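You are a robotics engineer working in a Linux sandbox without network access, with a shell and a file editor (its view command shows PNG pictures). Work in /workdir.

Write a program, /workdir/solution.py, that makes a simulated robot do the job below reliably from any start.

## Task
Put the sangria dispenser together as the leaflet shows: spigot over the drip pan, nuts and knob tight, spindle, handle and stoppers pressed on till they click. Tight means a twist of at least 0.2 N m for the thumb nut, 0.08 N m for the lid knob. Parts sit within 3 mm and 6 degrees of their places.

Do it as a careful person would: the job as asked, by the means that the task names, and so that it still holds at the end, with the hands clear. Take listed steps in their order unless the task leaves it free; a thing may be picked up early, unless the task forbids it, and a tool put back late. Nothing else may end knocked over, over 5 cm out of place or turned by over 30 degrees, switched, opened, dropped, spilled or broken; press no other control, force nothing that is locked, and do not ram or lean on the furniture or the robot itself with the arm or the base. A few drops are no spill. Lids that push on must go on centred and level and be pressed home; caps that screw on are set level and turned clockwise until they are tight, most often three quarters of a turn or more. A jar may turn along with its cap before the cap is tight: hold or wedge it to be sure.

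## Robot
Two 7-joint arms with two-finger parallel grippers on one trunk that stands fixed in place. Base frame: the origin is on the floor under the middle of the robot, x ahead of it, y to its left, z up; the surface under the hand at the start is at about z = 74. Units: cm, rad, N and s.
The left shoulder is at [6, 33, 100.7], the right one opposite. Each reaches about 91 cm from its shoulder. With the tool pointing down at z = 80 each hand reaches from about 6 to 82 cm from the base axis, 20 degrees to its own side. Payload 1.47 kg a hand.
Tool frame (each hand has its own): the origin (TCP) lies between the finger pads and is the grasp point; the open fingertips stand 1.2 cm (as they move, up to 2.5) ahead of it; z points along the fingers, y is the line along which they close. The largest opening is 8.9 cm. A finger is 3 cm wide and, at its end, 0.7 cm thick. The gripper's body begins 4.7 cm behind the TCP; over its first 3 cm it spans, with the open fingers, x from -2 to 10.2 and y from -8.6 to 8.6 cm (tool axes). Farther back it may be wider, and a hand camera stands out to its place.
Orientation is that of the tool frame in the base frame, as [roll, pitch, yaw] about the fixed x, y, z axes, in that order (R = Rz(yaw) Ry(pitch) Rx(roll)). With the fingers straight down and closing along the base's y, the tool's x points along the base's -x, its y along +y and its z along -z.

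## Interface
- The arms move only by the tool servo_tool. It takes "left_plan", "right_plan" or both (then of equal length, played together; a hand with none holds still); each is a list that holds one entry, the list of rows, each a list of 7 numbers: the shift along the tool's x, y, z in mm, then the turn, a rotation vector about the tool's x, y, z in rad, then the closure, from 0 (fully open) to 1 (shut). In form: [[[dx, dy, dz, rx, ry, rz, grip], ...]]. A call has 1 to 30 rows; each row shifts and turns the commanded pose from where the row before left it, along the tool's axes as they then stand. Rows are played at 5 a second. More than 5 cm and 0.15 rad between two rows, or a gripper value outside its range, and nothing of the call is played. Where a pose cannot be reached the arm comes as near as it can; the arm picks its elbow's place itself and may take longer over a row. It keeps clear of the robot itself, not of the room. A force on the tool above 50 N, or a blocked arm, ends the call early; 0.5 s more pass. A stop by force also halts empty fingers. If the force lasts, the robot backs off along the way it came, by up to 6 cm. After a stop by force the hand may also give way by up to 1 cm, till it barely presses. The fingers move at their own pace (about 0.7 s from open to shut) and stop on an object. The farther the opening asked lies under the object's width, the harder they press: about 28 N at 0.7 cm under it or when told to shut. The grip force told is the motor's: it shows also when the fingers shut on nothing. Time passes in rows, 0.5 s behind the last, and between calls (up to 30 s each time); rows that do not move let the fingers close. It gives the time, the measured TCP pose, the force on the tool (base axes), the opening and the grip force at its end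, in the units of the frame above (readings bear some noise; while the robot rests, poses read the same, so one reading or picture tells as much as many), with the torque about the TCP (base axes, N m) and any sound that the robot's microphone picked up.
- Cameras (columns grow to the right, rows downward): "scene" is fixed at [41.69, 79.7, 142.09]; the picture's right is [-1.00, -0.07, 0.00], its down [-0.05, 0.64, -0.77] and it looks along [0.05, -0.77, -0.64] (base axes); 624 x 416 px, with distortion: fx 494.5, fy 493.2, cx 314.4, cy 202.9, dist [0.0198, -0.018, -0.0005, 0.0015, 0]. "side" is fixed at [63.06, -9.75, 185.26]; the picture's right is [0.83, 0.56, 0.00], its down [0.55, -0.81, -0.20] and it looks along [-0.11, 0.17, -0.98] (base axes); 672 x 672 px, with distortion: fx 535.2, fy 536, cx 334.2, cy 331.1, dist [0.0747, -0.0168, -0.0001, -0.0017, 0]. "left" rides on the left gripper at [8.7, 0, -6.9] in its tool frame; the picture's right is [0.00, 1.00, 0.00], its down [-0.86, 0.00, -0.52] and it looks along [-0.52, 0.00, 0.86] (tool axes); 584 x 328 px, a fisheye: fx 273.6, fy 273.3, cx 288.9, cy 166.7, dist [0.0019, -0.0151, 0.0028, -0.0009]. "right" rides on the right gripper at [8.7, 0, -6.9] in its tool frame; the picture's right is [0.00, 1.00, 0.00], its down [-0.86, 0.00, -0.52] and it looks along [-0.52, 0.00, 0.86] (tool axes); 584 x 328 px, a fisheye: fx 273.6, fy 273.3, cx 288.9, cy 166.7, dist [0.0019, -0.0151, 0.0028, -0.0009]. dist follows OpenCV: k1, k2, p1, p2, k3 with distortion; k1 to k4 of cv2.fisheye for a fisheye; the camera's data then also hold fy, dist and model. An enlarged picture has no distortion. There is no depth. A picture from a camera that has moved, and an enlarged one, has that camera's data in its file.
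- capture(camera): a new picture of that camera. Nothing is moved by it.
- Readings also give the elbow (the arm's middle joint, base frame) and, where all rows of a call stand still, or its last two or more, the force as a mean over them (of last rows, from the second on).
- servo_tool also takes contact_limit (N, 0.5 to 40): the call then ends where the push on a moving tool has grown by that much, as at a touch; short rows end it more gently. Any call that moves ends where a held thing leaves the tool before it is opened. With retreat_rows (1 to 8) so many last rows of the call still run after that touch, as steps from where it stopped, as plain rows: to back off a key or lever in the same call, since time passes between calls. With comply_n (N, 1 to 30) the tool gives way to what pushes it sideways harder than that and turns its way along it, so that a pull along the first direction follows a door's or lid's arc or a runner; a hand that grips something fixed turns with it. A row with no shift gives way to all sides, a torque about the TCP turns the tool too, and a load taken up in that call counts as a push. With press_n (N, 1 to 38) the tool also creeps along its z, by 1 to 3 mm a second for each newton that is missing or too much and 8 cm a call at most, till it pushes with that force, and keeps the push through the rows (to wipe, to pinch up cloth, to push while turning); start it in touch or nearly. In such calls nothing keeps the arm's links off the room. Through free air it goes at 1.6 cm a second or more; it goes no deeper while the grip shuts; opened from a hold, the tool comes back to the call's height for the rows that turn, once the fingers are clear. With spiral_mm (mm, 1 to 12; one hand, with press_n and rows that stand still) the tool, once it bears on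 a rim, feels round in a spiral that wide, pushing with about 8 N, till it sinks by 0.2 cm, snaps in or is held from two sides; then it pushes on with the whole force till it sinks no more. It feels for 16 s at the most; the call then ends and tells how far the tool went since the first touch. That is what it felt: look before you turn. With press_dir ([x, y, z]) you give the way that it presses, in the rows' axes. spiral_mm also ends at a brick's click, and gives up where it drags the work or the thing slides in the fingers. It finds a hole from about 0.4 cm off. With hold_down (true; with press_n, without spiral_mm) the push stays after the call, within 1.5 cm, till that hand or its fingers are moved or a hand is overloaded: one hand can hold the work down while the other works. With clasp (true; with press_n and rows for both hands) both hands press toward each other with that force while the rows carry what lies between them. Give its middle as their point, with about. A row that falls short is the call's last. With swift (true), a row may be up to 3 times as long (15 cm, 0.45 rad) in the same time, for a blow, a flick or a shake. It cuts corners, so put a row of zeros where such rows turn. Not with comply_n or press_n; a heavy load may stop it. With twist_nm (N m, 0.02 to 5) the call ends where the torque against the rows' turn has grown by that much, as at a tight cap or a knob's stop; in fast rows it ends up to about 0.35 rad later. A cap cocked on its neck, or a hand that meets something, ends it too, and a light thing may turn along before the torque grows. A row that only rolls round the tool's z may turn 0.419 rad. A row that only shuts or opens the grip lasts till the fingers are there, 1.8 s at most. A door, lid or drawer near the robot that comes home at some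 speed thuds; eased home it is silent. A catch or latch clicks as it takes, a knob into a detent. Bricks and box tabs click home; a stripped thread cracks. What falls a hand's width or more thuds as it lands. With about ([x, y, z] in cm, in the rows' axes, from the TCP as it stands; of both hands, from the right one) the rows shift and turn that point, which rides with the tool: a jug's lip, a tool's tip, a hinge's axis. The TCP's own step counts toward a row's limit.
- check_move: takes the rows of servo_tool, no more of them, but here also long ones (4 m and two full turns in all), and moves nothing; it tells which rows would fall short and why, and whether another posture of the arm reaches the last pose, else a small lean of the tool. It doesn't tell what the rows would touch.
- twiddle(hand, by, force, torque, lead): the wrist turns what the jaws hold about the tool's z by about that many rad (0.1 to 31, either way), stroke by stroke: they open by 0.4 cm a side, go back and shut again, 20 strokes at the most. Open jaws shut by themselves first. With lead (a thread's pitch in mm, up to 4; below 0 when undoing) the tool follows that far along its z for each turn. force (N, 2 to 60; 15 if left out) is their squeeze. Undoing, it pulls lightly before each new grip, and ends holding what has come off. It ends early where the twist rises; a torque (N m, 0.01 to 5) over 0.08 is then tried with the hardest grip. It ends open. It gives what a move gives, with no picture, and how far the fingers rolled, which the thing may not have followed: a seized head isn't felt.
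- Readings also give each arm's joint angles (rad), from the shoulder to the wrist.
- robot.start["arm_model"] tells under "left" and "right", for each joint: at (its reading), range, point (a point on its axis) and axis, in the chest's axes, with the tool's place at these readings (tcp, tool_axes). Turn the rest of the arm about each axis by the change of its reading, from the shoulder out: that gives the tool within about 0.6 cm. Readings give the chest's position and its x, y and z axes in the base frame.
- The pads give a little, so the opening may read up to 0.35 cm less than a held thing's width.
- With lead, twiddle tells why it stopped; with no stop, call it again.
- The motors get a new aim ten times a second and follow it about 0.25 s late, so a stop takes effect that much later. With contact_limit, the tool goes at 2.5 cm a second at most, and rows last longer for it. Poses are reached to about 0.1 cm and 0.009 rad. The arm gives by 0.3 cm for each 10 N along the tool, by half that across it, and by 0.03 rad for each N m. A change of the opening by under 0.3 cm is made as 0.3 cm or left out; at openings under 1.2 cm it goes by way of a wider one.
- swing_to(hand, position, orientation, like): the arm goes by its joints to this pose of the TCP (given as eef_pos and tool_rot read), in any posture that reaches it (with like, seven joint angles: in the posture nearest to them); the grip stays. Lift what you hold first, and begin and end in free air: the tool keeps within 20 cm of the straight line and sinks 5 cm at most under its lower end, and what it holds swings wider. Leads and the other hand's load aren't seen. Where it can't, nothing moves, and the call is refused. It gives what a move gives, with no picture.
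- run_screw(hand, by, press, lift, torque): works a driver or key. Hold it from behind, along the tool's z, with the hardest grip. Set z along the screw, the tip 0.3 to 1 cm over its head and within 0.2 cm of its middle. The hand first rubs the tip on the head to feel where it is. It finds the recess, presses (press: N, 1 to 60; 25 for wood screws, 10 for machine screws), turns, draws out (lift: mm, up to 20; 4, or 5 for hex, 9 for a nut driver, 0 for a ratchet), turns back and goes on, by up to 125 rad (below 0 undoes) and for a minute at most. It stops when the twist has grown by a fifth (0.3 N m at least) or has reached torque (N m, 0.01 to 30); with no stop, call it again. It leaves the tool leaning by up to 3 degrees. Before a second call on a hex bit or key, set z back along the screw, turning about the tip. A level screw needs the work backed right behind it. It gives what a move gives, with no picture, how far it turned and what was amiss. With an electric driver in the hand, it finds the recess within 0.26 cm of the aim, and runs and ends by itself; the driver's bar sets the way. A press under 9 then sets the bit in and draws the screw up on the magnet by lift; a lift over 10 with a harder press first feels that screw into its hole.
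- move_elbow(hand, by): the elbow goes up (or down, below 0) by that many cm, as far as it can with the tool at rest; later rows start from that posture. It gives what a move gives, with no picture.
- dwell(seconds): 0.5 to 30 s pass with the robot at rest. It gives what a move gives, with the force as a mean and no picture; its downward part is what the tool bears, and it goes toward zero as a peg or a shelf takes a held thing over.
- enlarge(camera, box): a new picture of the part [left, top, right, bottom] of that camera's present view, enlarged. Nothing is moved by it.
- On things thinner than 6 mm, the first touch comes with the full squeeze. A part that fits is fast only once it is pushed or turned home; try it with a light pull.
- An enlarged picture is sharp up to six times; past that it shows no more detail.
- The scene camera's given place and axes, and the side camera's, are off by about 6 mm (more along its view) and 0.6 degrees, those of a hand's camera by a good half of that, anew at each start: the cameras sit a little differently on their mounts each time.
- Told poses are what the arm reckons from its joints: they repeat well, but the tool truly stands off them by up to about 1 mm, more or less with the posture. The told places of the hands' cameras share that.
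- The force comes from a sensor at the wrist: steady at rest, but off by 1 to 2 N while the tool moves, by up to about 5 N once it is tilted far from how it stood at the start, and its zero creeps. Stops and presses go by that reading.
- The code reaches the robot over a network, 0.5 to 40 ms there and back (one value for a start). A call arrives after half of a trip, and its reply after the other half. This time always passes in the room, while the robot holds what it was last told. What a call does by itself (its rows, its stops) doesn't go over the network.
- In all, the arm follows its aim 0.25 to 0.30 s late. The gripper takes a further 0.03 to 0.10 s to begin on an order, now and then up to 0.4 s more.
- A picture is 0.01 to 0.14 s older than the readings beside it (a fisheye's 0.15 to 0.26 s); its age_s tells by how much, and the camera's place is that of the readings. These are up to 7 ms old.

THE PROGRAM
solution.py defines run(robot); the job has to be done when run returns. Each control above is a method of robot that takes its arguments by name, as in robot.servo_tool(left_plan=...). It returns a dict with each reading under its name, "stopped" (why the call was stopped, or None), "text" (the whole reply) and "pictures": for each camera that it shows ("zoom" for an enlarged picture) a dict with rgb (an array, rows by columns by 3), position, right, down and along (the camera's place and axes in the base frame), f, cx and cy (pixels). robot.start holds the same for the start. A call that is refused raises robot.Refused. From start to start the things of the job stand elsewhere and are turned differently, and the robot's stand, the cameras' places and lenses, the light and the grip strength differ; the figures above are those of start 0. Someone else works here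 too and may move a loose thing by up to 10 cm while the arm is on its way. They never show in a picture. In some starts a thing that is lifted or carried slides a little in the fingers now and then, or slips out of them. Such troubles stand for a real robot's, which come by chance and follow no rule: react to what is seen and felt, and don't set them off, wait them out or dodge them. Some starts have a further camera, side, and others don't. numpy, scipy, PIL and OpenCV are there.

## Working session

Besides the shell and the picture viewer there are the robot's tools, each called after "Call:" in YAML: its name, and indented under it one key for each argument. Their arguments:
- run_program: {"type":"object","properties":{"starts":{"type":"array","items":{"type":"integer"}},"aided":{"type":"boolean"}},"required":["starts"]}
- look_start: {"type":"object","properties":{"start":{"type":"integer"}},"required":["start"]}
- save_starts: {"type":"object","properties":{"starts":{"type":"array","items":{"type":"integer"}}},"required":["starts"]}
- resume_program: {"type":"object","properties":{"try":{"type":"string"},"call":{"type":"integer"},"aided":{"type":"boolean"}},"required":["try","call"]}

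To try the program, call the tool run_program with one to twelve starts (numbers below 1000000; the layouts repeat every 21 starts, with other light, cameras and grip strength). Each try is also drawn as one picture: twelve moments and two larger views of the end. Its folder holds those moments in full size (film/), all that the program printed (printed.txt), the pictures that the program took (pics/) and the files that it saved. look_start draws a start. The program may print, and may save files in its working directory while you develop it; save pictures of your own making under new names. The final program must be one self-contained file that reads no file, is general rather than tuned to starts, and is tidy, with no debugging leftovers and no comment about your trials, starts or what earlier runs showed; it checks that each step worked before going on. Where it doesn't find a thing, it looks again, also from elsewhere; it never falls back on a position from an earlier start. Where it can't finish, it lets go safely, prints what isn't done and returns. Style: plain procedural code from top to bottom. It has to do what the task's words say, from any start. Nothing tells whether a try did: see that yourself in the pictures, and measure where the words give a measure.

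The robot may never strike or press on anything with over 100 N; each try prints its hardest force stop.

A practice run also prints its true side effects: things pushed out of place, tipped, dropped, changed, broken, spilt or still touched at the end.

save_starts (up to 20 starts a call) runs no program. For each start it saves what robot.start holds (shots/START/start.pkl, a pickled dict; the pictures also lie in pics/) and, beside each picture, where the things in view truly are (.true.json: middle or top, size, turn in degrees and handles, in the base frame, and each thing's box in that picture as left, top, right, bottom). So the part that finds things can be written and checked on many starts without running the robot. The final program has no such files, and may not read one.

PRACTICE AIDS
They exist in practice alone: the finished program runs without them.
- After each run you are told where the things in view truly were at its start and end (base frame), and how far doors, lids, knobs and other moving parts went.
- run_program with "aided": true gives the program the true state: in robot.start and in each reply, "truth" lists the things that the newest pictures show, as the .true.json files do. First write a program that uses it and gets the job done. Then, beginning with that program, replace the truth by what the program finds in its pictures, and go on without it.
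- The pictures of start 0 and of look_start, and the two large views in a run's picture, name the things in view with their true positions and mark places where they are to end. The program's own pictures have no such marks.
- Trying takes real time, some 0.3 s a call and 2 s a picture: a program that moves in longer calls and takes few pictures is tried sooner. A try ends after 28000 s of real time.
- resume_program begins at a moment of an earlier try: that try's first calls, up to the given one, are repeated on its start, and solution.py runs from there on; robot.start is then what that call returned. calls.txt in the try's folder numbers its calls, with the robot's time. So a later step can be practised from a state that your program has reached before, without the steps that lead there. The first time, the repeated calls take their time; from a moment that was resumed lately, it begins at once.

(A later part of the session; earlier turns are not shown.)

```bash
cd /workdir && cat src/a_head.py src/b_kin.py src/c_parts.py
```

```text
"""Assembles the sangria dispenser in the order of its leaflet.

Lengths are in cm and poses are 4 x 4 matrices in the base frame. The parts are found by fitting
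their edges to the hand cameras' pictures, and every move is planned against a model of the table.
"""
import cv2
import numpy as np
from scipy import ndimage
from scipy.spatial.distance import cdist
from scipy.spatial.transform import Rotation

HANDS = ("left", "right")
TABLE = 74.0
UP = np.array([0.0, 0.0, 1.0])
OPEN = 8.87
STRETCHED = 0.5  # the elbow joint, where the arm is all but straight

state = {}


class Trouble(Exception):
    """Something did not go as planned."""


# ---------------------------------------------------------------- poses

def unit(v):
    return v / np.maximum(np.linalg.norm(v, axis=-1, keepdims=True), 1e-9)


def frame(position=(0, 0, 0), turn=(0, 0, 0)):
    """The pose at a position, turned by a rotation vector."""
    pose = np.eye(4)
    pose[:3, :3] = cv2.Rodrigues(np.array(turn, float))[0]
    pose[:3, 3] = position
    return pose


def spin(angle):
    return frame(turn=(0, 0, angle))


def shifted(pose, by):
    pose = np.array(pose)
    pose[..., :3, 3] += by
    return pose


def inverse(pose):
    return np.linalg.inv(pose)


def apply(pose, points):
    return np.asarray(points, float) @ np.swapaxes(pose[..., :3, :3], -1, -2) + (
        pose[..., None, :3, 3] if np.ndim(points) > 1 else pose[..., :3, 3])


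def rotvec(pose):
    return Rotation.from_matrix(pose[..., :3, :3]).as_rotvec()


def wrap(angle):
    return (angle + np.pi) % (2 * np.pi) - np.pi


def yaw_of(pose):
    return np.arctan2(pose[1, 0] - pose[0, 1], pose[0, 0] + pose[1, 1])


def level(pose):
    """The same pose, set exactly upright."""
    return shifted(spin(yaw_of(pose)), pose[:3, 3])


def pointing(heading, lean):
    """A tool that points down, its camera toward the heading, the fingers leaning that way."""
    return spin(heading) @ frame(turn=(0, -lean, 0)) @ np.diag([1.0, -1.0, -1.0, 1.0])


# ---------------------------------------------------------------- the arms

def read_arms(start):
    """Keeps each arm's joints as twists in the base frame, and its camera's lens."""
    chest = frame(start["chest position"])
    chest[:3, :3] = np.array(start["chest axes"]).T
    for hand in HANDS:
        model = start["arm_model"][hand]
        axes = unit(np.array(model["axis"]) @ chest[:3, :3].T)
        points = apply(chest, model["point"])
        twists = np.zeros((7, 4, 4))
        twists[:, :3, :3] = np.cross(np.eye(3), axes[:, None])
        twists[:, :3, 3] = np.cross(points, axes)
        tool = frame(model["tcp"])
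        tool[:3, :3] = Rotation.from_matrix(np.array(model["tool_axes"]).T).as_matrix()
        state[hand] = dict(at=np.array(model["at"]), range=np.array(model["range"]), axes=axes, points=points,
                           twists=twists, tool=chest @ tool, grip=0.0, held=None, mount=np.zeros(6),
                           lens=start["pictures"][hand])


def links(hand, joints):
    """How each link has moved from the model's posture, and the tool's pose."""
    arm = state[hand]
    turn = (np.asarray(joints) - arm["at"])[..., None, None]
    moved = np.eye(4) + np.sin(turn) * arm["twists"] + (1 - np.cos(turn)) * (arm["twists"] @ arm["twists"])
    for i in range(1, 7):
        moved[..., i, :, :] = moved[..., i - 1, :, :] @ moved[..., i, :, :]
    return moved, moved[..., 6, :, :] @ arm["tool"]


def solve(hand, poses, seed=None):
    """Elbow-up joint angles for many tool poses, and each posture's room to its limits (rad)."""
    arm = state[hand]
    poses = np.reshape(poses, (-1, 4, 4))
    joints = np.tile([0.0, 0.2, 0.0, 1.7, 0.0, 1.2, 0.0] if seed is None else np.zeros(7), (len(poses), 1))
    if seed is None:
        aim = poses[:, :3, 3] - 20 * poses[:, :3, 2] - arm["points"][0]
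        joints[:, 0] = np.arctan2(aim[:, 1], aim[:, 0]) * np.sign(arm["axes"][0, 2])
        moved, tool = links(hand, joints)
        roll = np.swapaxes(tool[:, :3, :3], 1, 2) @ poses[:, :3, :3]
        joints[:, 6] = np.arctan2(roll[:, 1, 0] - roll[:, 0, 1], roll[:, 0, 0] + roll[:, 1, 1]) * roll_sign(hand)
    else:
        joints += seed
    free = np.array([1, 1, 0, 1, 1, 1, 1])
    busy = np.arange(len(poses))
    for _ in range(25):
        moved, tool = links(hand, joints[busy])
        miss = np.hstack([(poses[busy, :3, 3] - tool[:, :3, 3]) / 30,
                          rotvec(poses[busy] @ np.swapaxes(tool * [1, 1, 1, 0], 1, 2))])
        off = np.abs(miss).max(1) > 1e-3
        busy, moved, tool, miss = busy[off], moved[off], tool[off], miss[off]
        if not len(busy):
            break
        axes = np.einsum("njab,jb->nja", moved[..., :3, :3], arm["axes"])
        points = np.einsum("njab,jb->nja", moved[..., :3, :3], arm["points"]) + moved[..., :3, 3]
        slope = np.concatenate([np.cross(axes, tool[:, None, :3, 3] - points) / 30, axes], 2) * free[:, None]
        step = (slope @ np.linalg.solve(np.swapaxes(slope, 1, 2) @ slope + 1e-3 * np.eye(6), miss[..., None]))[..., 0]
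        joints[busy] += step / np.maximum(1, np.abs(step).max(1, keepdims=True) / 0.5)
        joints[:, 3] = np.maximum(joints[:, 3], STRETCHED)
    if seed is None:
        joints[:, 6] = wrap(joints[:, 6])
    room = np.minimum(joints - arm["range"][:, 0], arm["range"][:, 1] - joints).min(1)
    room = np.minimum(room, np.minimum(joints[:, 3] - STRETCHED, joints[:, 5]))
    room[busy] = -1
    return joints, room


def roll_sign(hand):
    return np.sign(state[hand]["axes"][6] @ state[hand]["tool"][:3, 2])


# ---------------------------------------------------------------- the parts' shapes

def disc(low, high, radius, hole=0.0, x=0.0, y=0.0, flare=0.0):
    """An upright cylinder, with a hole along its axis or widening upward by flare."""
    return [x, y, low, high, radius, radius, radius, hole, flare]


def slab(low, high, half_x, half_y, corner=0.0, hole=0.0, x=0.0, y=0.0):
    return [x, y, low, high, half_x, half_y, corner, hole, 0.0]


def lying(length, height, slope=0.0):
    """The rest of a part on its side: its origin at a height, its axis rising by slope."""
    return frame((-length / 2, 0, height), (0, np.pi / 2 - slope, 0))


def inverted(height):
    return frame((0, 0, height), (0, np.pi, 0))


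STANDING = np.eye(4)
CORNERS = [(6.6, 6.6), (6.6, -6.6), (-6.6, 6.6), (-6.6, -6.6)]
STAND_X = -3.75
SPIGOT_X = 10.5

# Each kind has its origin at the middle of its underside. solids are opaque and show their edges,
# marks only show their top edges, and bulk is only kept clear of. fold is its symmetry about z
# (0: round), and rests are the ways it may lie on the table, the usual one first.
KINDS = {
    "table": dict(solids=[], marks=[slab(-0.2, 0, 32.3, 41.4)], colour="pale", fold=2, sway=0.15),
    "leaflet": dict(solids=[slab(-0.3, 0, 14.85, 21, x=14.85)], bulk=[slab(-12, 0, 15.5, 21.3, x=14.3)],
                    marks=[slab(0, 0, 4.3, 4, x=x, y=y) for x in (4.9, 13.5, 22.1) for y in (-16, -8, 0, 8, 16)],
                    colour=None, fold=1, sway=0.04, rests=[frame((0, 0, 0.75), (0, -1.178, 0))]),
    "base": dict(solids=[slab(0, 1.8, 12.25, 8.5)] + [disc(1.8, 14.2, 0.4, x=STAND_X + x, y=y) for x, y in CORNERS],
                 marks=[slab(0, 1.8, 2.9, 5.12, x=8.05)], colour="grey", fold=1),
    "shelf": dict(solids=[slab(0, 1.4, 8.5, 8.5, hole=5.6)],
                  marks=[disc(0, 1.4, 0.47, x=x, y=y) for x, y in CORNERS], colour="wood", fold=4),
    "lid": dict(solids=[disc(0, 0.8, 5.5), disc(0.8, 1.8, 6.33), disc(1.8, 2.95, 0.4)], colour="wood", fold=0),
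    "basket": dict(solids=[disc(0, 12.2, 2.2, 1.9)], colour="red", fold=0, rests=[STANDING, lying(12.2, 2.2)]),
    "leg": dict(solids=[disc(0, 9.5, 1.3, 0.52)], colour="wood", fold=0, rests=[STANDING, lying(9.5, 1.3)]),
    "blue stopper": dict(solids=[disc(0, 0.8, 1.77), disc(0.8, 1.88, 2.2)], colour="blue", fold=0,
                         rests=[STANDING, inverted(2.0), lying(2, 1.8, 0.3)]),
    "red stopper": dict(solids=[disc(0, 0.8, 1.77), disc(0.8, 1.88, 2.2)], colour="red", fold=0,
                        rests=[STANDING, inverted(2.0), lying(2, 1.8, 0.3)]),
    "ice tube": dict(solids=[disc(0, 12.2, 2.2, 1.9)], colour="steel", fold=0, rests=[STANDING, lying(12.2, 2.2)]),
    "pan": dict(solids=[slab(0, 1.6, 2.8, 5.0, 0.6)], marks=[slab(0, 1.6, 2.55, 4.75, 0.35)], colour="black", fold=2),
    "nut": dict(solids=[disc(0, 0.42, 0.8, 0.41), disc(0.42, 1.34, 1.38, 0.44)], colour="brass", fold=0,
                rests=[STANDING, lying(1.4, 1.38)]),
    "knob": dict(solids=[disc(0, 1.85, 1.07), disc(1.85, 2.85, 1.58)], colour="black", fold=0,
                 rests=[STANDING, inverted(3.0), lying(3, 1.03, 0.28)]),
    "grate": dict(solids=[slab(0, 1.6, 2.4, 4.6)],
                  marks=[slab(0, 1.6, 2.2, 0.46, y=1.125 * (i - 3.5)) for i in range(8)], colour="steel", fold=2),
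    "handle": dict(solids=[disc(0, 1.03, 0.88), disc(1.03, 3.65, 0.9, flare=0.16)], colour="black", fold=0,
                   rests=[lying(3.65, 0.88, 0.05), STANDING]),
    "jar": dict(solids=[disc(2.4, 4.4, 1.4, 0.92, x=SPIGOT_X)],
                marks=[disc(0, 16, 6.2), disc(0, 16, 5.7), disc(0, 0.8, 6.2), slab(0, 3.4, 1.2, 0.8, x=8.0)]
                + [disc(0, 2.05, r, y=y) for r in (2.3, 2.55) for y in (-2.75, 2.75)],
                bulk=[disc(0.8, 16, 6.2, 5.7), disc(0, 2.05, 5.5), slab(2.2, 4.6, 1.5, 1.0, x=7.6),
                      disc(0.8, 2.4, 0.7, x=SPIGOT_X)], colour=None, fold=1),
    "spindle": dict(solids=[disc(0, 1.8, 0.8), disc(1.8, 2.63, 1.2), disc(2.63, 3.6, 0.24)], colour="steel", fold=0,
                    rests=[lying(3.6, 0.72, 0.25), STANDING]),
}


def outline(shape, radius=None):
    """The corners of a shape's section, counterclockwise; with radius, those of its hole."""
    x, y, _, _, half_x, half_y, corner = shape[:7]
    if radius:
        half_x = half_y = corner = radius
    angle = (np.linspace(0, 1, 13) + np.arange(4)[:, None]) * np.pi / 2
    middles = np.array([[1, 1], [-1, 1], [-1, -1], [1, -1]]) * [half_x - corner, half_y - corner] + [x, y]
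    return (middles[:, None] + corner * np.stack([np.cos(angle), np.sin(angle)], -1)).reshape(-1, 2)


def at_height(points, z):
    return np.column_stack([points, np.full(len(points), z)])


def along(corners, spacing):
    """Evenly spaced points on a line through corners, and its direction at each."""
    steps = np.diff(corners, axis=0)
    run = np.r_[0, np.cumsum(np.linalg.norm(steps, axis=1))]
    count = max(2, int(run[-1] / spacing))
    marks = (np.arange(count) + 0.5) / count * run[-1]
    index = np.searchsorted(run, marks) - 1
    return corners[index] + unit(steps[index]) * (marks - run[index])[:, None], unit(steps[index])


def rims(shape):
    """The lower and the upper outline of a solid."""
    return at_height(outline(shape), shape[2]), at_height(outline(shape, shape[8] and shape[4] + shape[8]), shape[3])


def edges(kind, eye, spacing):
    """Points on the edges that a part may show to an eye, and their directions, in its own frame."""
    loops = [rims(shape)[1] for shape in KINDS[kind].get("marks", [])]
    lines = []
    for shape in KINDS[kind]["solids"]:
        low, high = rims(shape)
        loops += [low, high] + ([at_height(outline(shape, shape[7]), shape[3])] if shape[7] else [])
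        bearing = np.angle((low[:, :2] - eye[:2]) @ [1, 1j] / ((shape[:2] - eye[:2]) @ [1, 1j] + 1e-9))
        if np.ptp(bearing) < 2.5:
            lines += [np.array([low[i], high[i]]) for i in (bearing.argmin(), bearing.argmax())]
    pieces = [along(line, spacing) for line in lines + [np.vstack([loop, loop[:1]]) for loop in loops]]
    return np.vstack([p[0] for p in pieces]), np.vstack([p[1] for p in pieces])


def new_part(kind, pose):
    return dict(kind=kind, pose=pose, on=None, at=np.eye(4), lost=False, judged=False)


def solids_of(parts, keys=("solids", "bulk")):
    """The shapes of some parts, each with the pose that it stands in."""
    return [(part["pose"], shape) for part in parts for key in keys for shape in KINDS[part["kind"]].get(key, [])]


def distance(points, solids, within=5.0):
    """How far each point is from the nearest solid (below 0: inside it), up to within."""
    flat = np.reshape(points, (-1, 3))
    nearest = np.full(len(flat), within)
    bounds = flat.min(0, initial=1e9), flat.max(0, initial=-1e9)
    for pose, (x, y, low, high, half_x, half_y, corner, hole, flare) in solids:
        middle = pose[:3] @ [x, y, (low + high) / 2, 1]
        size = np.abs(pose[:3, :3]) @ [half_x, half_y, (high - low) / 2] + within
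        if (middle + size < bounds[0]).any() or (middle - size > bounds[1]).any():
            continue
        local = (flat - middle) @ pose[:3, :3]
        near = np.flatnonzero((np.abs(local) < np.array([half_x, half_y, (high - low) / 2]) + within).all(1))
        u, v, w = local[near].T
        a, b = np.abs(u) - half_x + corner, np.abs(v) - half_y + corner
        side = np.hypot(np.maximum(a, 0), np.maximum(b, 0)) + np.minimum(np.maximum(a, b), 0) - corner
        if flare:
            side -= flare * np.clip(0.5 + w / (high - low), 0, 1)
        w = np.abs(w) - (high - low) / 2
        if hole:
            side = np.maximum(side, hole - np.hypot(u, v))
        gap = np.hypot(np.maximum(side, 0), np.maximum(w, 0)) + np.minimum(np.maximum(side, w), 0)
        nearest[near] = np.minimum(nearest[near], gap)
    return nearest.reshape(np.shape(points)[:-1])
```

```bash
cd /workdir && cat src/d_vision.py src/e_hand.py
```

```text
# ---------------------------------------------------------------- fitting parts to pictures

def make_view(hand, picture):
    axes = Rotation.from_matrix(np.array([picture[k] for k in ("right", "down", "along")]).T).as_matrix()
    told = frame(picture["position"])
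    told[:3, :3] = axes
    rgb = cv2.GaussianBlur(np.asarray(picture["rgb"], np.float32), (0, 0), 0.8)
    return dict(hand=hand, told=told, rgb=rgb, log=np.log(rgb + 25), f=picture["f"],
                centre=np.array([picture["cx"], picture["cy"]]), blinds=[])


def camera(view):
    mount = state[view["hand"]]["mount"]
    return view["told"] @ frame(mount[:3], mount[3:])


def project(view, points):
    local = apply(inverse(camera(view)), points)
    return local[..., :2] / np.maximum(local[..., 2:], 1e-3) * view["f"] + view["centre"]


def sample(image, pixels):
    pixels = np.asarray(pixels, np.float32)
    return cv2.remap(image, pixels[..., 0], pixels[..., 1], cv2.INTER_LINEAR, borderMode=cv2.BORDER_REPLICATE)


def in_picture(view, pixels, border=4):
    return ((pixels > border) & (pixels < np.array(view["rgb"].shape[1::-1]) - 1 - border)).all(-1)


def in_sight(points, eye, solids):
    """Which points no solid hides from the eye."""
    far = np.linalg.norm(eye - points, axis=1)[:, None]
    steps = np.clip(np.hstack([0 * far + np.linspace(0.35, 5, 32) ** 2, far - np.arange(8, 15, 0.6)]), 0.12, far - 1)
    rays = points[:, None] + unit(eye - points)[:, None] * steps[..., None]
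    return distance(rays, solids, 0.1).min(1) > -0.015


def shown_edges(parts, view, others):
    """The edge points of some parts that a view can show, and their directions."""
    eye = camera(view)[:3, 3]
    points, ways = [], []
    for part in parts:
        spacing = 5 * np.linalg.norm(eye - part["pose"][:3, 3]) / view["f"]
        own = edges(part["kind"], apply(inverse(part["pose"]), eye), spacing)
        points.append(apply(part["pose"], own[0]))
        ways.append(own[1] @ part["pose"][:3, :3].T)
    points, ways = np.vstack(points), np.vstack(ways)
    seen = in_picture(view, project(view, points))
    seen[seen] = in_sight(points[seen], eye, solids_of(parts + others, ["solids"]) + view["blinds"])
    return points[seen], ways[seen]


def edge_normals(view, points, ways):
    """Where edge points lie in a view, and the directions across their edges."""
    pixels = project(view, points)
    return pixels, unit(project(view, points + 0.01 * ways) - pixels)[:, ::-1] * [-1, 1]


def edge_profiles(view, pixels, normals, reach):
    """Searches across each edge point: the strength of the edges met, by half pixels, and their exact places."""
    steps = np.arange(-2 * reach - 3, 2 * reach + 4) / 2
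    line = pixels[:, None] + steps[:, None] * normals[:, None]
    shade = sum(sample(view["log"], line + k * normals[:, None, ::-1] * [-1, 1]) for k in (-2, 0, 2)) / 3
    slope = np.linalg.norm(shade[:, 4:] - shade[:, :-4], axis=2) / 2
    before, here, after = slope[:, :-2], slope[:, 1:-1], slope[:, 2:]
    strength = ((here >= before) & (here > after)) * here ** 2 / (here ** 2 + 0.02 ** 2)
    place = steps[3:-3] + 0.25 * np.clip((before - after) / np.minimum(before - 2 * here + after, -1e-6), -1, 1)
    return strength * in_picture(view, line[:, 3:-3], 2), place


def edge_slopes(view, points, normals, pivot):
    """How many pixels edge points move across their edges with a shift and a turn in the pivot's axes."""
    eye = camera(view)
    local = apply(inverse(eye), points)
    pull = np.column_stack([normals, -(normals * local[:, :2]).sum(1) / local[:, 2]]) * view["f"] / local[:, 2:]
    pull = pull @ eye[:3, :3].T @ pivot[:3, :3]
    return np.hstack([pull, np.cross(apply(inverse(pivot), points), pull)])


def fit(parts, views, others, spread, pivot=None):
    """Moves some parts as one till their edges meet those in the views.

    Gives the first one's pose and the share of the edges that do. spread tells how far the parts may be off,
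    as a shift and a turn in the pivot's axes.
    """
    pose = parts[0]["pose"]
    pivot = frame(pose[:3, 3]) if pivot is None else pivot
    spread = np.asarray(spread) + 1e-6
    total = np.zeros(6)
    random = np.random.default_rng(0)
    for number, scatter in enumerate((1.5, 0.7, 0.3, 0.1, 0, 0, 0)):
        if number % 2 == 0:
            moved = [new_part(part["kind"], pose @ inverse(parts[0]["pose"]) @ part["pose"]) for part in parts]
            shown = [(view, *shown_edges(moved, view, others)) for view in views]
            shown = [entry for entry in shown if len(entry[1])]
            if sum(len(entry[1]) for entry in shown) < 15:
                return pose, 0.0
        since = pose @ inverse(moved[0]["pose"])
        placed = [(view, apply(since, points), ways @ since[:3, :3].T) for view, points, ways in shown]
        placed = [(view, points, *edge_normals(view, points, ways)) for view, points, ways in placed]
        slopes = np.vstack([edge_slopes(view, points, normals, pivot) for view, points, _, normals in placed])
        trials = random.uniform(-scatter, scatter, (1200 if scatter else 1, 6)) * spread
        trials[0] = 0
        moves = trials @ slopes.T
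        reach = int(np.clip(np.percentile(np.abs(moves[:50]), 99), 3, 70))
        profiles = [edge_profiles(view, pixels, normals, reach) for view, _, pixels, normals in placed]
        strength, place = (np.vstack([profile[i] for profile in profiles]) for i in (0, 1))
        rows = np.arange(len(strength))
        if scatter:
            blur = max(2.0, reach / 5)
            merit = ndimage.gaussian_filter1d(ndimage.maximum_filter1d(strength, int(blur) * 2 + 1), blur / 2)
            merit = merit[rows, np.clip(np.rint(2 * (moves + reach)).astype(int), 0, 4 * reach)].mean(1)
            step = trials[np.argmax(merit - 0.005 * (((total + trials) / spread) ** 2).sum(1))]
        else:
            best = np.argmax(strength * np.exp(-0.5 * (place / 2.5) ** 2), axis=1)
            weight, miss, step = strength[rows, best], place[rows, best], np.zeros(6)
            for _ in range(6):
                trust = weight / (1 + ((miss - slopes @ step) / 1.5) ** 2) ** 2
                step = np.linalg.solve(slopes.T @ (slopes * trust[:, None]) + np.diag(4 / spread ** 2),
                                       slopes.T @ (trust * miss) - 4 * total / spread ** 2)
        total += step
        pose = pivot @ frame(step[:3], step[3:]) @ inverse(pivot) @ pose
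        pivot = pivot @ frame(step[:3])
    return pose, float(np.mean(weight * np.exp(-0.5 * ((miss - slopes @ step) / 1.2) ** 2)))


def calibrate(hand, base, views):
    """Fits the mount of a hand's camera so that its views of the base agree. Gives how far each is off."""
    prior = np.diag(np.array([1, 1, 0.1, 0.001, 0.001, 1, 0.4, 0.4, 0.5, 0.007, 0.007, 0.007]) ** -2.0)
    for spread in ([0.5, 0.5, 0.5, 0.004, 0.004, 0.015], [0.2, 0.2, 0.2, 0.005, 0.005, 0.008]):
        pivot, blocks = frame(base["pose"][:3, 3]), []
        for view in views:
            pose, quality = fit([base], [view], [], spread)
            points, ways = shown_edges([base], view, [])
            if quality > 0.45 and len(points) > 150:
                pixels, normals = edge_normals(view, points, ways)
                fitted = project(view, apply(pose @ inverse(base["pose"]), points))
                block = np.column_stack([edge_slopes(view, points, normals, pivot),
                                         -edge_slopes(view, points, normals, camera(view)),
                                         ((fitted - pixels) * normals).sum(1)])
                blocks.append(block * np.linalg.norm((view["told"] - pivot)[:3, 3]) / view["f"] / len(points) ** 0.5)
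        if len(blocks) < 2:
            return np.ones(1)
        total = np.r_[0, 0, base["pose"][2, 3] - TABLE, rotvec(base["pose"] @ inverse(level(base["pose"]))), state[hand]["mount"]]
        misses = np.zeros(len(blocks))
        for _ in range(4):
            rows = np.vstack([block / np.hypot(0.02, miss / 3) for block, miss in zip(blocks, misses)])
            step = np.linalg.solve(rows[:, :12].T @ rows[:, :12] + prior, rows[:, :12].T @ rows[:, 12] - prior @ total)
            misses = np.array([np.linalg.norm(block @ np.r_[step, -1]) for block in blocks])
        base["pose"] = pivot @ frame(step[:3], step[3:6]) @ inverse(pivot) @ base["pose"]
        state[hand]["mount"] = (total + step)[6:]
    return misses


# ---------------------------------------------------------------- finding parts on the table

def silhouette(view, solids):
    """Which pixels of a view some solids cover."""
    mask = np.zeros(view["rgb"].shape[:2], np.uint8)
    for pose, shape in solids:
        points = apply(pose, np.vstack(rims(shape)))
        points = np.linspace(points, np.roll(points, 1, 0), 8).reshape(-1, 3)
        points = points[apply(inverse(camera(view)), points)[:, 2] > 2]
        if len(points) > 2:
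            corners = np.clip(project(view, points), -30000, 30000).astype(np.int32)
            cv2.fillConvexPoly(mask, cv2.convexHull(corners), 1)
    return mask


def ramp(value, low, high):
    return np.clip((value - low) / (high - low), 0, 1)


def colour_map(view, colour):
    """How well each pixel has a colour, judged against the table's own in that view."""
    top = silhouette(view, solids_of(state["table"], ["marks"])) > silhouette(view, view["blinds"])
    pixels, darker = (view["rgb"][top][::7], 50) if top.sum() > 1000 else (view["rgb"].reshape(-1, 3)[::7], 85)
    white = np.median(pixels[pixels.sum(1) >= np.percentile(pixels.sum(1), darker)], axis=0)
    red, green, blue = np.moveaxis(np.log((view["rgb"] + 6) / (white + 6)), -1, 0)
    warm, yellow, light = red - green, green - blue, (red + green + blue) / 3
    plain = ramp(np.hypot(warm, yellow), 0.4, 0.2)
    return np.float32({
        "wood": lambda: ramp(warm, 0.2, 0.35) * ramp(yellow - 0.3 * warm, -0.05, 0.1) * ramp(yellow - warm, 0.5, 0.25),
        "brass": lambda: np.maximum(ramp(yellow - np.maximum(warm, 0), 0.1, 0.35), 0.8 * ramp(light, 0.1, 0.3)),
        "red": lambda: ramp(warm, 0.3, 0.5) * ramp(yellow - 0.3 * warm, 0.05, -0.1),
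        "blue": lambda: ramp(blue - red, 0.4, 0.7),
        "black": lambda: plain * ramp(light, -0.55, -0.9),
        "grey": lambda: plain * ramp(light, -0.25, -0.45),
        "steel": lambda: plain,
        "pale": lambda: 2 * ramp(np.hypot(warm, yellow), 0.2, 0.1) * ramp(light, -0.6, -0.35) - 0.6,
    }[colour]())


def plan_view(views, height, grid, colour):
    """The views' mean edge directions and colour on a level plane, where no known part hides it."""
    coarse = grid.shape[1::-1]
    if grid[1, 0, 0] - grid[0, 0, 0] > 0.2:
        grid = cv2.resize(grid, None, fx=2, fy=2)
    total = np.zeros((*grid.shape[:2], 3), np.float32)
    count = np.zeros(grid.shape[:2], np.float32)
    for view in views:
        pixels = project(view, np.dstack([grid, np.full(grid.shape[:2], TABLE + height)]))
        free = in_picture(view, pixels) * (1 - sample(view["known"], pixels))
        shade = sample(view["log"], pixels)
        dx, dy = cv2.Sobel(shade, -1, 0, 1) / 8, cv2.Sobel(shade, -1, 1, 0) / 8
        xx, yy, xy = (cv2.transform(product, np.ones((1, 3))) for product in (dx * dx, dy * dy, dx * dy))
        energy = xx + yy + 0.03 ** 2
        tint = sample(view["tint"], pixels) if colour else 0 * xx
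        total += np.dstack([(xx - yy) / energy, 2 * xy / energy, tint]) * free[..., None]
        count += free
    return cv2.resize(total / (count[..., None] + 0.2), coarse, interpolation=cv2.INTER_AREA)


def candidates(kind, rest, views, area, count):
    """The likeliest places of a part that rests in a given way, best first, within an area (x0, x1, y0, y1)."""
    shape = KINDS[kind]
    points, ways = edges(kind, apply(inverse(rest), [0, 0.01, 1000]), 0.1)
    points, ways = apply(rest, points), ways @ rest[:3, :3].T
    solids = solids_of([new_part(kind, rest)], ["solids"])
    keep = in_sight(points, np.array([0, 0, 1000]), solids) & (np.abs(ways[:, 2]) < 0.95)
    keep &= (points[:, 2] > 0.5) | (points[:, 2].max() < 0.5)
    points, ways = points[keep], ways[keep]
    size = np.hypot(points[:, 0], points[:, 1]).max()
    pitch = 0.15 if size < 8 else 0.3 if size < 40 else 0.6
    half = int(size / pitch) + 6
    grid = np.dstack(np.meshgrid(np.arange(area[0] - size, area[1] + size, pitch),
                                 np.arange(area[2] - size, area[3] + size, pitch), indexing="ij"))
    for view in views:
        view["tint"] = shape["colour"] and colour_map(view, shape["colour"])
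    layer = np.rint(points[:, 2] / 1.5)
    layers = [k for k in np.unique(layer) if np.mean(layer == k) > 0.025]
    maps = {k: plan_view(views, np.median(points[layer == k, 2]), grid, shape["colour"]) for k in layers}
    main = max(layers, key=lambda k: np.sum(layer == k))
    cells = np.dstack(np.meshgrid(*[np.arange(-half, half + 1) * pitch] * 2, indexing="ij"))
    cells = np.dstack([cells, np.full(cells.shape[:2], np.median(points[layer == main, 2]) - 0.15)])
    inside = np.float32(distance(cells, solids or solids_of([new_part(kind, rest)], ["marks"])) < 0)
    span = 2 * np.pi / (shape["fold"] or 1) if shape["fold"] or abs(rest[2, 2]) < 0.9 else 1e-3
    yaws = np.arange(0, shape.get("sway", span / 2), min(0.2, 3.5 * pitch / size))
    yaws = np.r_[yaws, -yaws[1:]]
    scores = []
    for yaw in yaws:
        cell = np.rint(apply(spin(yaw), points)[:, :2] / pitch).astype(int) + half
        twice = 2 * (np.arctan2(ways[:, 1], ways[:, 0]) + yaw)
        score = 0
        for k in layers:
            for channel, value in enumerate((-np.cos(twice), -np.sin(twice))):
                kernel = np.zeros_like(inside)
                np.add.at(kernel, tuple(cell[layer == k].T), value[layer == k] / len(points))
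                score = score + cv2.filter2D(maps[k][..., channel], -1, kernel, borderType=cv2.BORDER_CONSTANT)
        if shape["colour"]:
            kernel = cv2.warpAffine(inside, cv2.getRotationMatrix2D((half, half), np.degrees(yaw), 1), inside.shape)
            score = np.maximum(score, 0) * cv2.filter2D(maps[main][..., 2], -1, kernel / kernel.sum())
        scores.append(score)
    scores = np.array(scores) * ((grid >= area[0::2]) & (grid <= area[1::2])).all(2)
    found = []
    while len(found) < count and scores.max() > 0.05:
        k, i, j = np.unravel_index(scores.argmax(), scores.shape)
        found.append((scores[k, i, j], frame((*grid[i, j], TABLE), (0, 0, yaws[k])) @ rest))
        near, alike = int(1.2 / pitch), np.abs(wrap((yaws - yaws[k]) * 2 * np.pi / span)) < 0.7
        scores[alike, max(i - near, 0):i + near, max(j - near, 0):j + near] = 0
    return found


def paint_known(views, parts):
    """Marks in each view what the fingers and the known parts cover, and the table's edge."""
    solids = solids_of(parts, ["solids"])
    solids += [(part["pose"], disc(0, 2, 5.5)) for part in parts if part["kind"] == "jar"]
    for view in views:
        edge = cv2.morphologyEx(silhouette(view, solids_of(state["table"], ["marks"])), cv2.MORPH_GRADIENT, np.ones((7, 7)))
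        view["known"] = np.float32(cv2.dilate(silhouette(view, solids + view["blinds"]) | edge, np.ones((5, 5))))


def overlaps(part, others):
    """Whether a part would stand inside another one."""
    points = np.vstack([apply(pose, (np.vstack(rims(shape))[::4] + [shape[0], shape[1], (shape[2] + shape[3]) / 2]) / 2)
                        for pose, shape in solids_of([part])])
    filled = [(pose, [*shape[:7], 0, 0]) for pose, shape in solids_of(others)]
    return distance(points, filled).min() < 0


def loose_spread(kind, pose, reach):
    """How a part that lies on the table may be off: in x and y, and in its yaw unless it is round."""
    turn = 0 if KINDS[kind]["fold"] == 0 and abs(pose[2, 2]) > 0.9 else reach / np.ptp(
        edges(kind, np.array([0, 99.0, 0]), 1)[0], axis=0).max()
    return np.array([reach, reach, 0, 0, 0, turn])


def search(kind, views, others, area, rests=None):
    """The best matches of a kind of part in some views, best first, as (merit, pose, share of edges seen)."""
    paint_known(views, others)
    found = []
    for rest in rests or KINDS[kind].get("rests", [STANDING])[:1]:
        likely = candidates(kind, rest, views, area, 10 if abs(rest[2, 2]) < 0.3 else 5)
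        for score, pose in likely:
            if found and score < 0.5 * likely[0][0]:
                break
            pose, quality = fit([new_part(kind, pose)], views, others, loose_spread(kind, pose, 0.4))
            if kind == "table" or not overlaps(new_part(kind, pose), others):
                found.append((np.sqrt(score * quality), pose, quality))
    return sorted(found, key=lambda match: -match[0])


# ---------------------------------------------------------------- the robot's shape

CAMERA = frame((8.72, 0, -6.91), (0, -0.543, 0)) @ spin(np.pi / 2)


def tip(width):
    """How far the fingertips stand ahead of the TCP at an opening."""
    return np.sqrt(5.5 ** 2 - (width / 2 - 0.9) ** 2) - 3.0


def finger_solids(tool, width):
    end = tip(width)
    return [(tool, shape) for side in (-1, 1) for shape in (
        slab(end - 3.9, end + 0.05, 1.6, 0.4, y=side * (width / 2 + 0.42)),
        slab(end - 7, end - 0.8, 1.1, 0.8, y=side * (width / 2 + 0.85)),
        slab(end - 9, end - 3.8, 1.2, 2.0, y=side * (width / 2 + 2.2)))]


def finger_balls(width):
    """Balls (x, y, z, radius) that fill the fingers, in the tool's frame."""
    y, z = width / 2, tip(width)
    one = [(x, y + 0.35, z - 0.35, 0.35) for x in (-1.15, -0.4, 0.4, 1.15)]
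    one += [(x, y + out, z, 0) for x in (-1.5, 1.5) for out in (0, 0.7)]
    one += [(x, y + 0.65, z - back, 0.65) for x in (-0.85, 0.85) for back in (1.4, 2.4, 3.4)]
    return np.vstack([one, np.multiply(one, [1, -1, 1, 1])])


def body_balls(width):
    """Balls that fill the knuckles, the gripper's body and its camera."""
    y, z = width / 2, tip(width)
    one = [(x, y + 0.8, z - 4.4, 0.7) for x in (-0.7, 0.7)]
    one += list(np.linspace((0, y + 1.3, z - 4.7, 0.75), (0, 4.6 + 0.35 * width, -4.3 - 0.029 * width ** 2, 1.0), 4))
    one += [(x, side, -5.4, 0.8) for x in (-1.3, 2.1) for side in (1.5, 4.2)]
    one += [(0.4, 3.2, -7.6, 2.5), (0, 1.8, -11, 3.5), (-4.7, 0.9, -8.8, 1.1)]
    middle = [(0.4, 0, -7.2, 2.6), (0, 0, -15, 4.3), (0, 0, -19.5, 4.8), (0, 0, -24.7, 5.5), (-4, 0, -10.8, 2.2),
              (9.4, 0, -8.1, 2.5), (6.5, 0, -10.2, 1.6), (4.2, 0, -11.8, 1.6)]
    return np.vstack([one, np.multiply(one, [1, -1, 1, 1]), middle])


def placed_balls(poses, balls):
    centres = apply(poses, balls[:, :3])
    return np.concatenate([centres, np.broadcast_to(balls[:, 3:], (*centres.shape[:-1], 1))], -1)


def arm_balls(hand, joints):
    """Balls around the forearm and the elbow, in the base frame, wide enough for the elbow's own sway."""
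    arm = state[hand]
    back = unit(arm["axes"][4] * ((arm["points"][3] - arm["points"][4]) @ arm["axes"][4]))
    balls = [(*(arm["points"][4] + length * back), 6.5 + length / 12) for length in (0, 7, 14, 21, 28)]
    return placed_balls(links(hand, joints)[0][..., 3, :, :], np.array(balls + [(*arm["points"][3], 10)]))


def shoulder_balls(hand, joints):
    """Balls around an arm's column and upper arm."""
    shoulder, elbow = state[hand]["points"][0], arm_balls(hand, joints)[-1, :3]
    return at_height(np.vstack([np.linspace(shoulder - 20 * UP, shoulder, 3), np.linspace(shoulder, elbow, 4)]), 11)


def part_points(parts):
    """Points all over some parts, in the base frame."""
    points = []
    for pose, shape in solids_of(parts):
        low, high = rims(shape)
        for share in np.linspace(0, 1, 2 + int((shape[3] - shape[2]) / 2.5)):
            loop = low + share * (high - low)
            points.append(apply(pose, along(np.vstack([loop, loop[:1]]), min(2, shape[4] + 0.3))[0]))
    return np.vstack(points)


def gap(balls, solids, within=3.0):
    """For each set of balls, how far it keeps from the solids, up to within."""
    if not balls.size:
        return np.zeros(balls.shape[:-2])
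    reach = within + balls[..., 3].max()
    return np.minimum((distance(balls[..., :3], solids, reach) - balls[..., 3]).min(-1), within)


def gap_between(balls, others):
    """For each set of balls, how far it keeps from other balls."""
    apart = cdist(balls[..., :3].reshape(-1, 3), others[:, :3]) - others[:, 3]
    return (apart.min(1).reshape(balls.shape[:-1]) - balls[..., 3]).min(-1)
```

```bash
cd /workdir && cat src/f_move.py src/g_survey.py
```

```text
# ---------------------------------------------------------------- moving and looking

def call(name, **arguments):
    """Makes a call and keeps its readings. A held part goes along with its hand."""
    reply = getattr(state["robot"], name)(**arguments)
    state["read"].update(reply, pictures=reply.get("pictures", {}))
    state["heard"] += reply["text"].count("heard: snap") + reply["text"].count("heard: click")
    trace(name, arguments, reply)  # DEV
    for hand in HANDS:
        held = state[hand]["held"]
        if held:
            move_part(held["part"], tool_pose(hand) @ held["pose"])
            if reading(hand, "width") < max(0.5 * held["width"], held["width"] - 0.8):
                state[hand]["held"], held["part"]["lost"] = None, True
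                raise Trouble(f"the {held['part']['kind']} slipped out of the fingers")
    return reply


def reading(hand, name):
    return np.array(state["read"][f"{hand}_{name}"], float)


def tool_pose(hand):
    return frame(reading(hand, "eef_pos"), Rotation.from_euler("xyz", reading(hand, "tool_rot")).as_rotvec())


def other(hand):
    return HANDS[hand == "left"]


def family(part):
    """A part and all that is mounted on it."""
    return [part] + [member for child in state["parts"] if child["on"] is part for member in family(child)]


def without(parts, left_out):
    return [part for part in parts if not any(part is one for one in left_out)]


def move_part(part, pose):
    change = pose @ inverse(part["pose"])
    for member in family(part):
        member["pose"] = change @ member["pose"]


def carried(hand):
    return family(state[hand]["held"]["part"]) if state[hand]["held"] else []


def known_parts(*left_out):
    return without([part for part in state["parts"] if not part["lost"]], left_out)


def obstacles(*left_out):
    return state["room"] + solids_of(known_parts(*left_out))


def robot_balls(hand, joints, width):
    tools = links(hand, joints)[1]
    return np.concatenate([placed_balls(tools, np.vstack([finger_balls(width), body_balls(width)])),
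                           arm_balls(hand, joints)], -2)


def whole_arm(hand, joints):
    """Balls around all of an arm and the trunk, as the other arm has to keep clear of them."""
    trunk = [(0, 0, z, 8) for z in range(90, 150, 10)]
    return np.vstack([robot_balls(hand, joints, reading(hand, "width")) + [0, 0, 0, 1], shoulder_balls(hand, joints), trunk])


def load_balls(hand):
    """Points on what a hand carries, in the tool's frame."""
    points = apply(inverse(tool_pose(hand)), part_points(carried(hand))) if carried(hand) else np.zeros((0, 3))
    return at_height(points, 0)


def clearance(hand, joints, other_arm):
    """How far an arm and its load keep from everything else, in each of many postures."""
    balls = np.concatenate([robot_balls(hand, joints, reading(hand, "width")),
                            placed_balls(links(hand, joints)[1], load_balls(hand))], 1)
    return np.minimum(gap(balls, obstacles(*carried(hand))), gap_between(balls, other_arm))


def swing(hand, goal):
    """Goes straight to a posture, in as many swings as keep the tool near their chords."""
    start = reading(hand, "joint angles")
    ends = links(hand, np.linspace(start, goal, 3))[1][:, :3, 3]
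    sag = ends[:, 2].min() < ends[::2, 2].min() - 3
    for joints in np.linspace(start, goal, 2 + int(sag or np.linalg.norm(ends[1] - ends[::2].mean(0)) > 14))[1:]:
        tool = links(hand, joints)[1]
        try:
            reply = call("swing_to", hand=hand, position=tool[:3, 3].tolist(), like=joints.tolist(),
                         orientation=Rotation.from_matrix(tool[:3, :3]).as_euler("xyz").tolist())
        except state["robot"].Refused:
            log("swing refused", hand, start, joints)  # DEV
            move(hand, *links(hand, np.linspace(reading(hand, "joint angles"), joints, 12))[1][1:])
            continue
        if reply["stopped"]:
            raise Trouble(f"a swing was stopped: {reply['stopped']}")


def route(hand, goal):
    """The quickest clear way to a posture: straight, or by raised postures. None if there is none."""
    start = reading(hand, "joint angles")
    other_arm = whole_arm(other(hand), reading(other(hand), "joint angles"))
    raising = np.array([0, -1, 0, 0, 0, 1, 0])
    stops = [start, goal] + [end + by * raising for end in (start, goal) for by in (0.1, 0.25, 0.5)]
    stops += [np.r_[end[0], state[hand]["home"][1:6], end[6]] for end in (start, goal)]
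    room = clearance(hand, np.array(stops), other_arm)
    ways = [[0, *a, *b, 1] for a in ([], [2], [3], [4], [8]) for b in ([], [5], [6], [7], [9])]
    ways.sort(key=lambda way: sum(0.7 + np.abs(stops[a] - stops[b]).max() for a, b in zip(way, way[1:])))
    margins = {}

    def margin(a, b):
        """The share of the wanted clearance that a swing keeps. Near its ends less is wanted."""
        if (a, b) not in margins:
            steps = np.linspace(stops[a], stops[b], 3 + int(np.abs(stops[a] - stops[b]).max() / 0.025))
            tools = links(hand, steps)[1][:, :3, 3]
            wanted, allowed = np.full(len(steps), 2.5), np.zeros(len(steps))
            for end in {a, b} & {0, 1}:
                apart = np.linalg.norm(tools - links(hand, stops[end])[1][:3, 3], axis=1)
                wanted = np.minimum(wanted, np.clip(room[end] - 0.2, 0.05, 1.5) + 0.15 * apart)
                allowed = np.minimum(allowed, room[end] - 0.3 + 0.15 * apart)
            margins[a, b] = ((clearance(hand, steps, other_arm) - allowed) / wanted).min()
        return margins[a, b]

    for share in (1, 0.6, 0.3):
        for way in ways:
            if all(margin(a, b) > share for a, b in zip(way, way[1:])):
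                return [stops[i] for i in way[1:]]
    return None


def travel(hand, goal, alone=True):
    """Takes an arm through free air to a posture, the other arm out of its way first."""
    if alone:
        park(other(hand))
    if np.abs(goal - reading(hand, "joint angles")).max() < 0.01:
        return
    stops = route(hand, goal)
    if stops is None:
        raise Trouble(f"the {hand} arm has no clear way")
    for joints in stops:
        swing(hand, joints)


def park(hand):
    if np.linalg.norm((tool_pose(hand) - links(hand, state[hand]["home"])[1])[:3, 3]) > 2:
        travel(hand, state[hand]["home"], alone=False)


def play(hand, rows, **options):
    """Plays rows on one hand. Only a stop that the options ask for is no trouble."""
    for first in range(0, len(rows), 30):
        plan = [[*map(float, row), state[hand]["grip"]] for row in rows[first:first + 30]]
        reply = call("servo_tool", **{hand + "_plan": [plan]}, **options)
        if reply["stopped"] and not options:
            raise Trouble(f"a move was stopped: {reply['stopped']}")
        if reply["stopped"]:
            break
    return reply


def move(hand, *poses, step=4.0, turn=0.14, **options):
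    """Takes the tool through some poses on straight lines. Tells whether a touch or a twist ended it."""
    rows, last = [], tool_pose(hand)
    for pose in poses:
        change = inverse(last) @ pose
        shift, swivel = change[:3, 3], rotvec(change)
        count = int(max(np.linalg.norm(shift) / step, np.linalg.norm(swivel) / turn)) + 1
        rows += [np.r_[10 * shift @ frame(turn=swivel * i / count)[:3, :3], swivel] / count for i in range(count)]
        last = pose
    stopped = play(hand, rows, **options)["stopped"]
    if not stopped and not options and np.linalg.norm((tool_pose(hand) - last)[:3, 3]) > 1:
        raise Trouble(f"the {hand} arm fell short")
    return bool(stopped)


def centre(hand, point, target):
    """Shifts the tool, without turning it, till a point of its frame is at a target."""
    for _ in range(3):
        miss = target - apply(tool_pose(hand), point)
        if np.linalg.norm(miss * [1, 1, 0.5]) < 0.05:
            break
        move(hand, shifted(tool_pose(hand), miss))


def set_opening(hand, width):
    state[hand]["grip"] = float(np.clip(1 - width / OPEN, 0, 1))
    call("servo_tool", **{hand + "_plan": [[[0, 0, 0, 0, 0, 0, state[hand]["grip"]]]]})


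def snap(hand, box):
    view = make_view(hand, call("enlarge", camera=hand, box=[int(edge) for edge in box])["pictures"]["zoom"])
    view["blinds"] = finger_solids(tool_pose(hand), reading(hand, "width"))
    return view


def look(hand, point, radius):
    """An enlarged view of what lies around a point, from where the hand is."""
    if "zoom" not in state["read"].get("pictures", ()):
        call("dwell", seconds=0.5)
    lens = state[hand]["lens"]
    local = apply(inverse(tool_pose(hand) @ CAMERA), point)
    pixel = [lens["cx"], lens["cy"]] + lens["f"] * np.arccos(unit(local)[2]) * unit(local[:2])
    half = int(np.clip(lens["f"] * np.arctan(radius / np.linalg.norm(local)), 50, 150))
    pixel = np.clip(np.rint(pixel), half, np.array(lens["rgb"].shape[1::-1]) - half)
    return snap(hand, np.r_[pixel - half, pixel + half])


def viewpoints(hand, point, far, seen):
    """Postures that have a point in clear sight from so far away, best first, with their costs and tool poses."""
    leans = np.repeat([-0.1, 0.2, 0.45, 0.7, 0.95, 1.2], 16)
    tools = np.array([pointing(i * np.pi / 8, lean) for i, lean in enumerate(leans)])
    sight = (tools @ CAMERA @ frame(turn=(0.2, 0, 0)))[:, :3, 2]
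    tools = shifted(tools, point - far * sight - (tools @ CAMERA)[:, :3, 3])
    joints, room = solve(hand, tools)
    solids = solids_of(known_parts(*seen, *carried(hand)))
    rays = point - sight[:, None] * np.linspace(3, far, 30)[:, None]
    cost = np.arccos(-sight[:, 2]) + 0.08 * np.abs(joints - reading(hand, "joint angles")).max(1)
    cost += 2 * (1 - distance(rays, solids, 2.0).min(1) / 2)
    fits = (room > 0.1) & (clearance(hand, joints, whole_arm(other(hand), state[other(hand)]["home"])) > 2.5)
    return [(cost[i], hand, joints[i], tools[i]) for i in np.argsort(cost) if fits[i]]


def look_around(point, radius, count, hands=HANDS, seen=(), unlike=()):
    """Views of a place from several sides."""
    far = np.clip(18 + 2 * radius, 24, 45)
    options = [option for hand in hands for option in viewpoints(hand, point, far, seen)]
    views = []
    for _ in range(min(count, len(options))):
        taken = [unit(camera(view)[:3, 3] - point) for view in [*unlike, *views]]
        costs = [cost + sum(3 * max(0, 0.6 - np.linalg.norm(unit((tool @ CAMERA)[:3, 3] - point) - way)) for way in taken)
                 + 0.5 * (bool(views) and hand != views[-1]["hand"]) for cost, hand, _, tool in options]
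        _, hand, joints, _ = options.pop(int(np.argmin(costs)))
        travel(hand, joints)
        views.append(look(hand, point, radius))
    return views


# ---------------------------------------------------------------- knowing where things are

LOOSE = ["shelf", "lid", "basket", "leg", "leg", "leg", "leg", "blue stopper", "red stopper", "ice tube", "pan",
         "nut", "nut", "nut", "nut", "knob", "grate", "handle", "jar", "spindle"]


def named(kind):
    return [part for part in state["parts"] if part["kind"] == kind]


def extent(part):
    """The middle of a part and the radius of a ball around it."""
    points = part_points([part])
    middle = (points.min(0) + points.max(0)) / 2
    return middle, np.linalg.norm(points - middle, axis=1).max()


def table_area(point=None, reach=0.0):
    """The table's top, or its part around a point, as (x0, x1, y0, y1)."""
    middle = state["table"][0]["pose"][:2, 3]
    low, high = middle - [32.3, 41.4], middle + [27, 41.4]
    if point is not None:
        low, high = np.clip(point[:2] - reach, low, high - 1), np.clip(point[:2] + reach, low + 1, high)
    return np.array([low[0], high[0], low[1], high[1]])


def overview():
    """Views of the whole table, from high above it."""
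    views = []
    for x, lean in ((46, 0.1), (55, 0.6)):
        for hand, y in zip(HANDS, (22, -22)):
            travel(hand, solve(hand, shifted(pointing(0, lean), [x, y, 118]))[0][0], alone=False)
            call("dwell", seconds=0.5)
            views += [snap(hand, [left, 0, left + 250, 250]) for left in (55, 275)]
    return views


def find_fixture(kind, views, area):
    found = search(kind, views, state["parts"], area)
    if not found:
        raise Trouble(f"the {kind} is not to be seen")
    return new_part(kind, found[0][1])


def survey():
    """Finds the table and the base, fits the cameras' mounts on the base, then finds the loose parts."""
    floor = (np.eye(4), slab(0, TABLE, 300, 300))
    state.update(parts=[], table=[], reserved=[], room=[floor, (np.eye(4), slab(TABLE, TABLE + 17, 300, 300))])
    views = overview()
    state["table"] = [find_fixture("table", views, np.array([40, 85, -25, 25]))]
    table = state["table"][0]["pose"]
    for kind in ("leaflet", "base"):
        state["parts"].append(find_fixture(kind, views, table_area()))
    base = named("base")[0]
    poses = []
    for hand in HANDS:
        views += look_around(base["pose"][:3, 3] + 3 * UP, 12, 4, [hand], [base])
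        fitted = dict(base)
        if np.median(calibrate(hand, fitted, [view for view in views if view["hand"] == hand])) > 0.15:
            raise Trouble(f"the {hand} camera's views of the base do not agree")
        poses.append(fitted["pose"])
        log("calib", hand, fitted["pose"][:3, 3], yaw_of(fitted["pose"]), state[hand]["mount"])  # DEV
    base["pose"] = frame((*np.mean(poses, axis=0)[:2, 3], TABLE), (0, 0, yaw_of(sum(poses))))
    doubtful = []
    for kind in LOOSE:
        found = search(kind, views, known_parts(), table_area())
        part = new_part(kind, found[0][1] if found else np.eye(4))
        part["lost"] = not found or found[0][0] < 0.2
        log("found", kind, [(np.round(f[1][:2, 3], 1).tolist(), round(float(f[0]), 2), round(f[2], 2)) for f in found[:3]])  # DEV
        state["parts"].append(part)
        if part["lost"] or found[0][0] < 0.45 or abs(part["pose"][2, 2]) < 0.9:
            doubtful.append(part)
    state["room"] = [floor, (table, slab(0, 150, 20, 300, x=53))]
    state["room"] += [(table, slab(0, high, 33, 50, y=side * far)) for side in (-1, 1) for high, far in ((3.5, 97), (10, 103))]
    for part in doubtful:
        locate(part, views)


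def confirm(part, pose, rests):
    """Looks closely at a likely place of a part, and notes the part's pose if it is there."""
    others = known_parts(*family(part))
    middle, radius = extent(new_part(part["kind"], pose))
    state["parts"].append(new_part(part["kind"], pose))
    try:
        views = look_around(middle, radius + 2.5, 2, seen=state["parts"][-1:])
    finally:
        state["parts"].pop()
    found = search(part["kind"], views, others, table_area(middle, 4), rests) if views else []
    log("confirm", part["kind"], pose[:2, 3], len(views), [(np.round(f[1][:2, 3], 1).tolist(), np.round(f[1][:2, 2], 1).tolist(), round(float(f[0]), 2), round(f[2], 2)) for f in found[:3]])  # DEV
    if found and found[0][0] > 0.27 and found[0][2] > 0.38:
        move_part(part, found[0][1])
        part["lost"] = False
    return not part["lost"]


def locate(part, views=None):
    """Finds a loose part: in the views at hand or around its last place, then anywhere on the table."""
    kind, last = part["kind"], extent(part)[0]
    part["lost"] = True
    rests = KINDS[kind].get("rests", [STANDING])
    tried = []
    for attempt in range(3):
        area = table_area()
        if attempt == 0 and views:
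            shown, ways = views, rests[:1]
        elif attempt == 0:
            shown, ways, area = look_around(np.r_[last[:2], TABLE + 2], 16, 2), rests, table_area(last, 16)
        elif attempt == 1:
            shown, ways = overview(), rests
        else:
            shown = [view for x in np.linspace(*area[:2], 5)[1::2] for y in np.linspace(*area[2:], 7)[1::2]
                     for view in look_around(np.array([x, y, TABLE]), 20, 1)]
        for _, pose, _ in search(kind, shown, known_parts(*family(part)), area, ways)[:3] if shown else []:
            if all(np.linalg.norm(pose[:3, 3] - place) > 3 for place in tried):
                if confirm(part, pose, ways):
                    return
                tried.append(pose[:3, 3])
    raise Trouble(f"the {kind} is not to be found")
```

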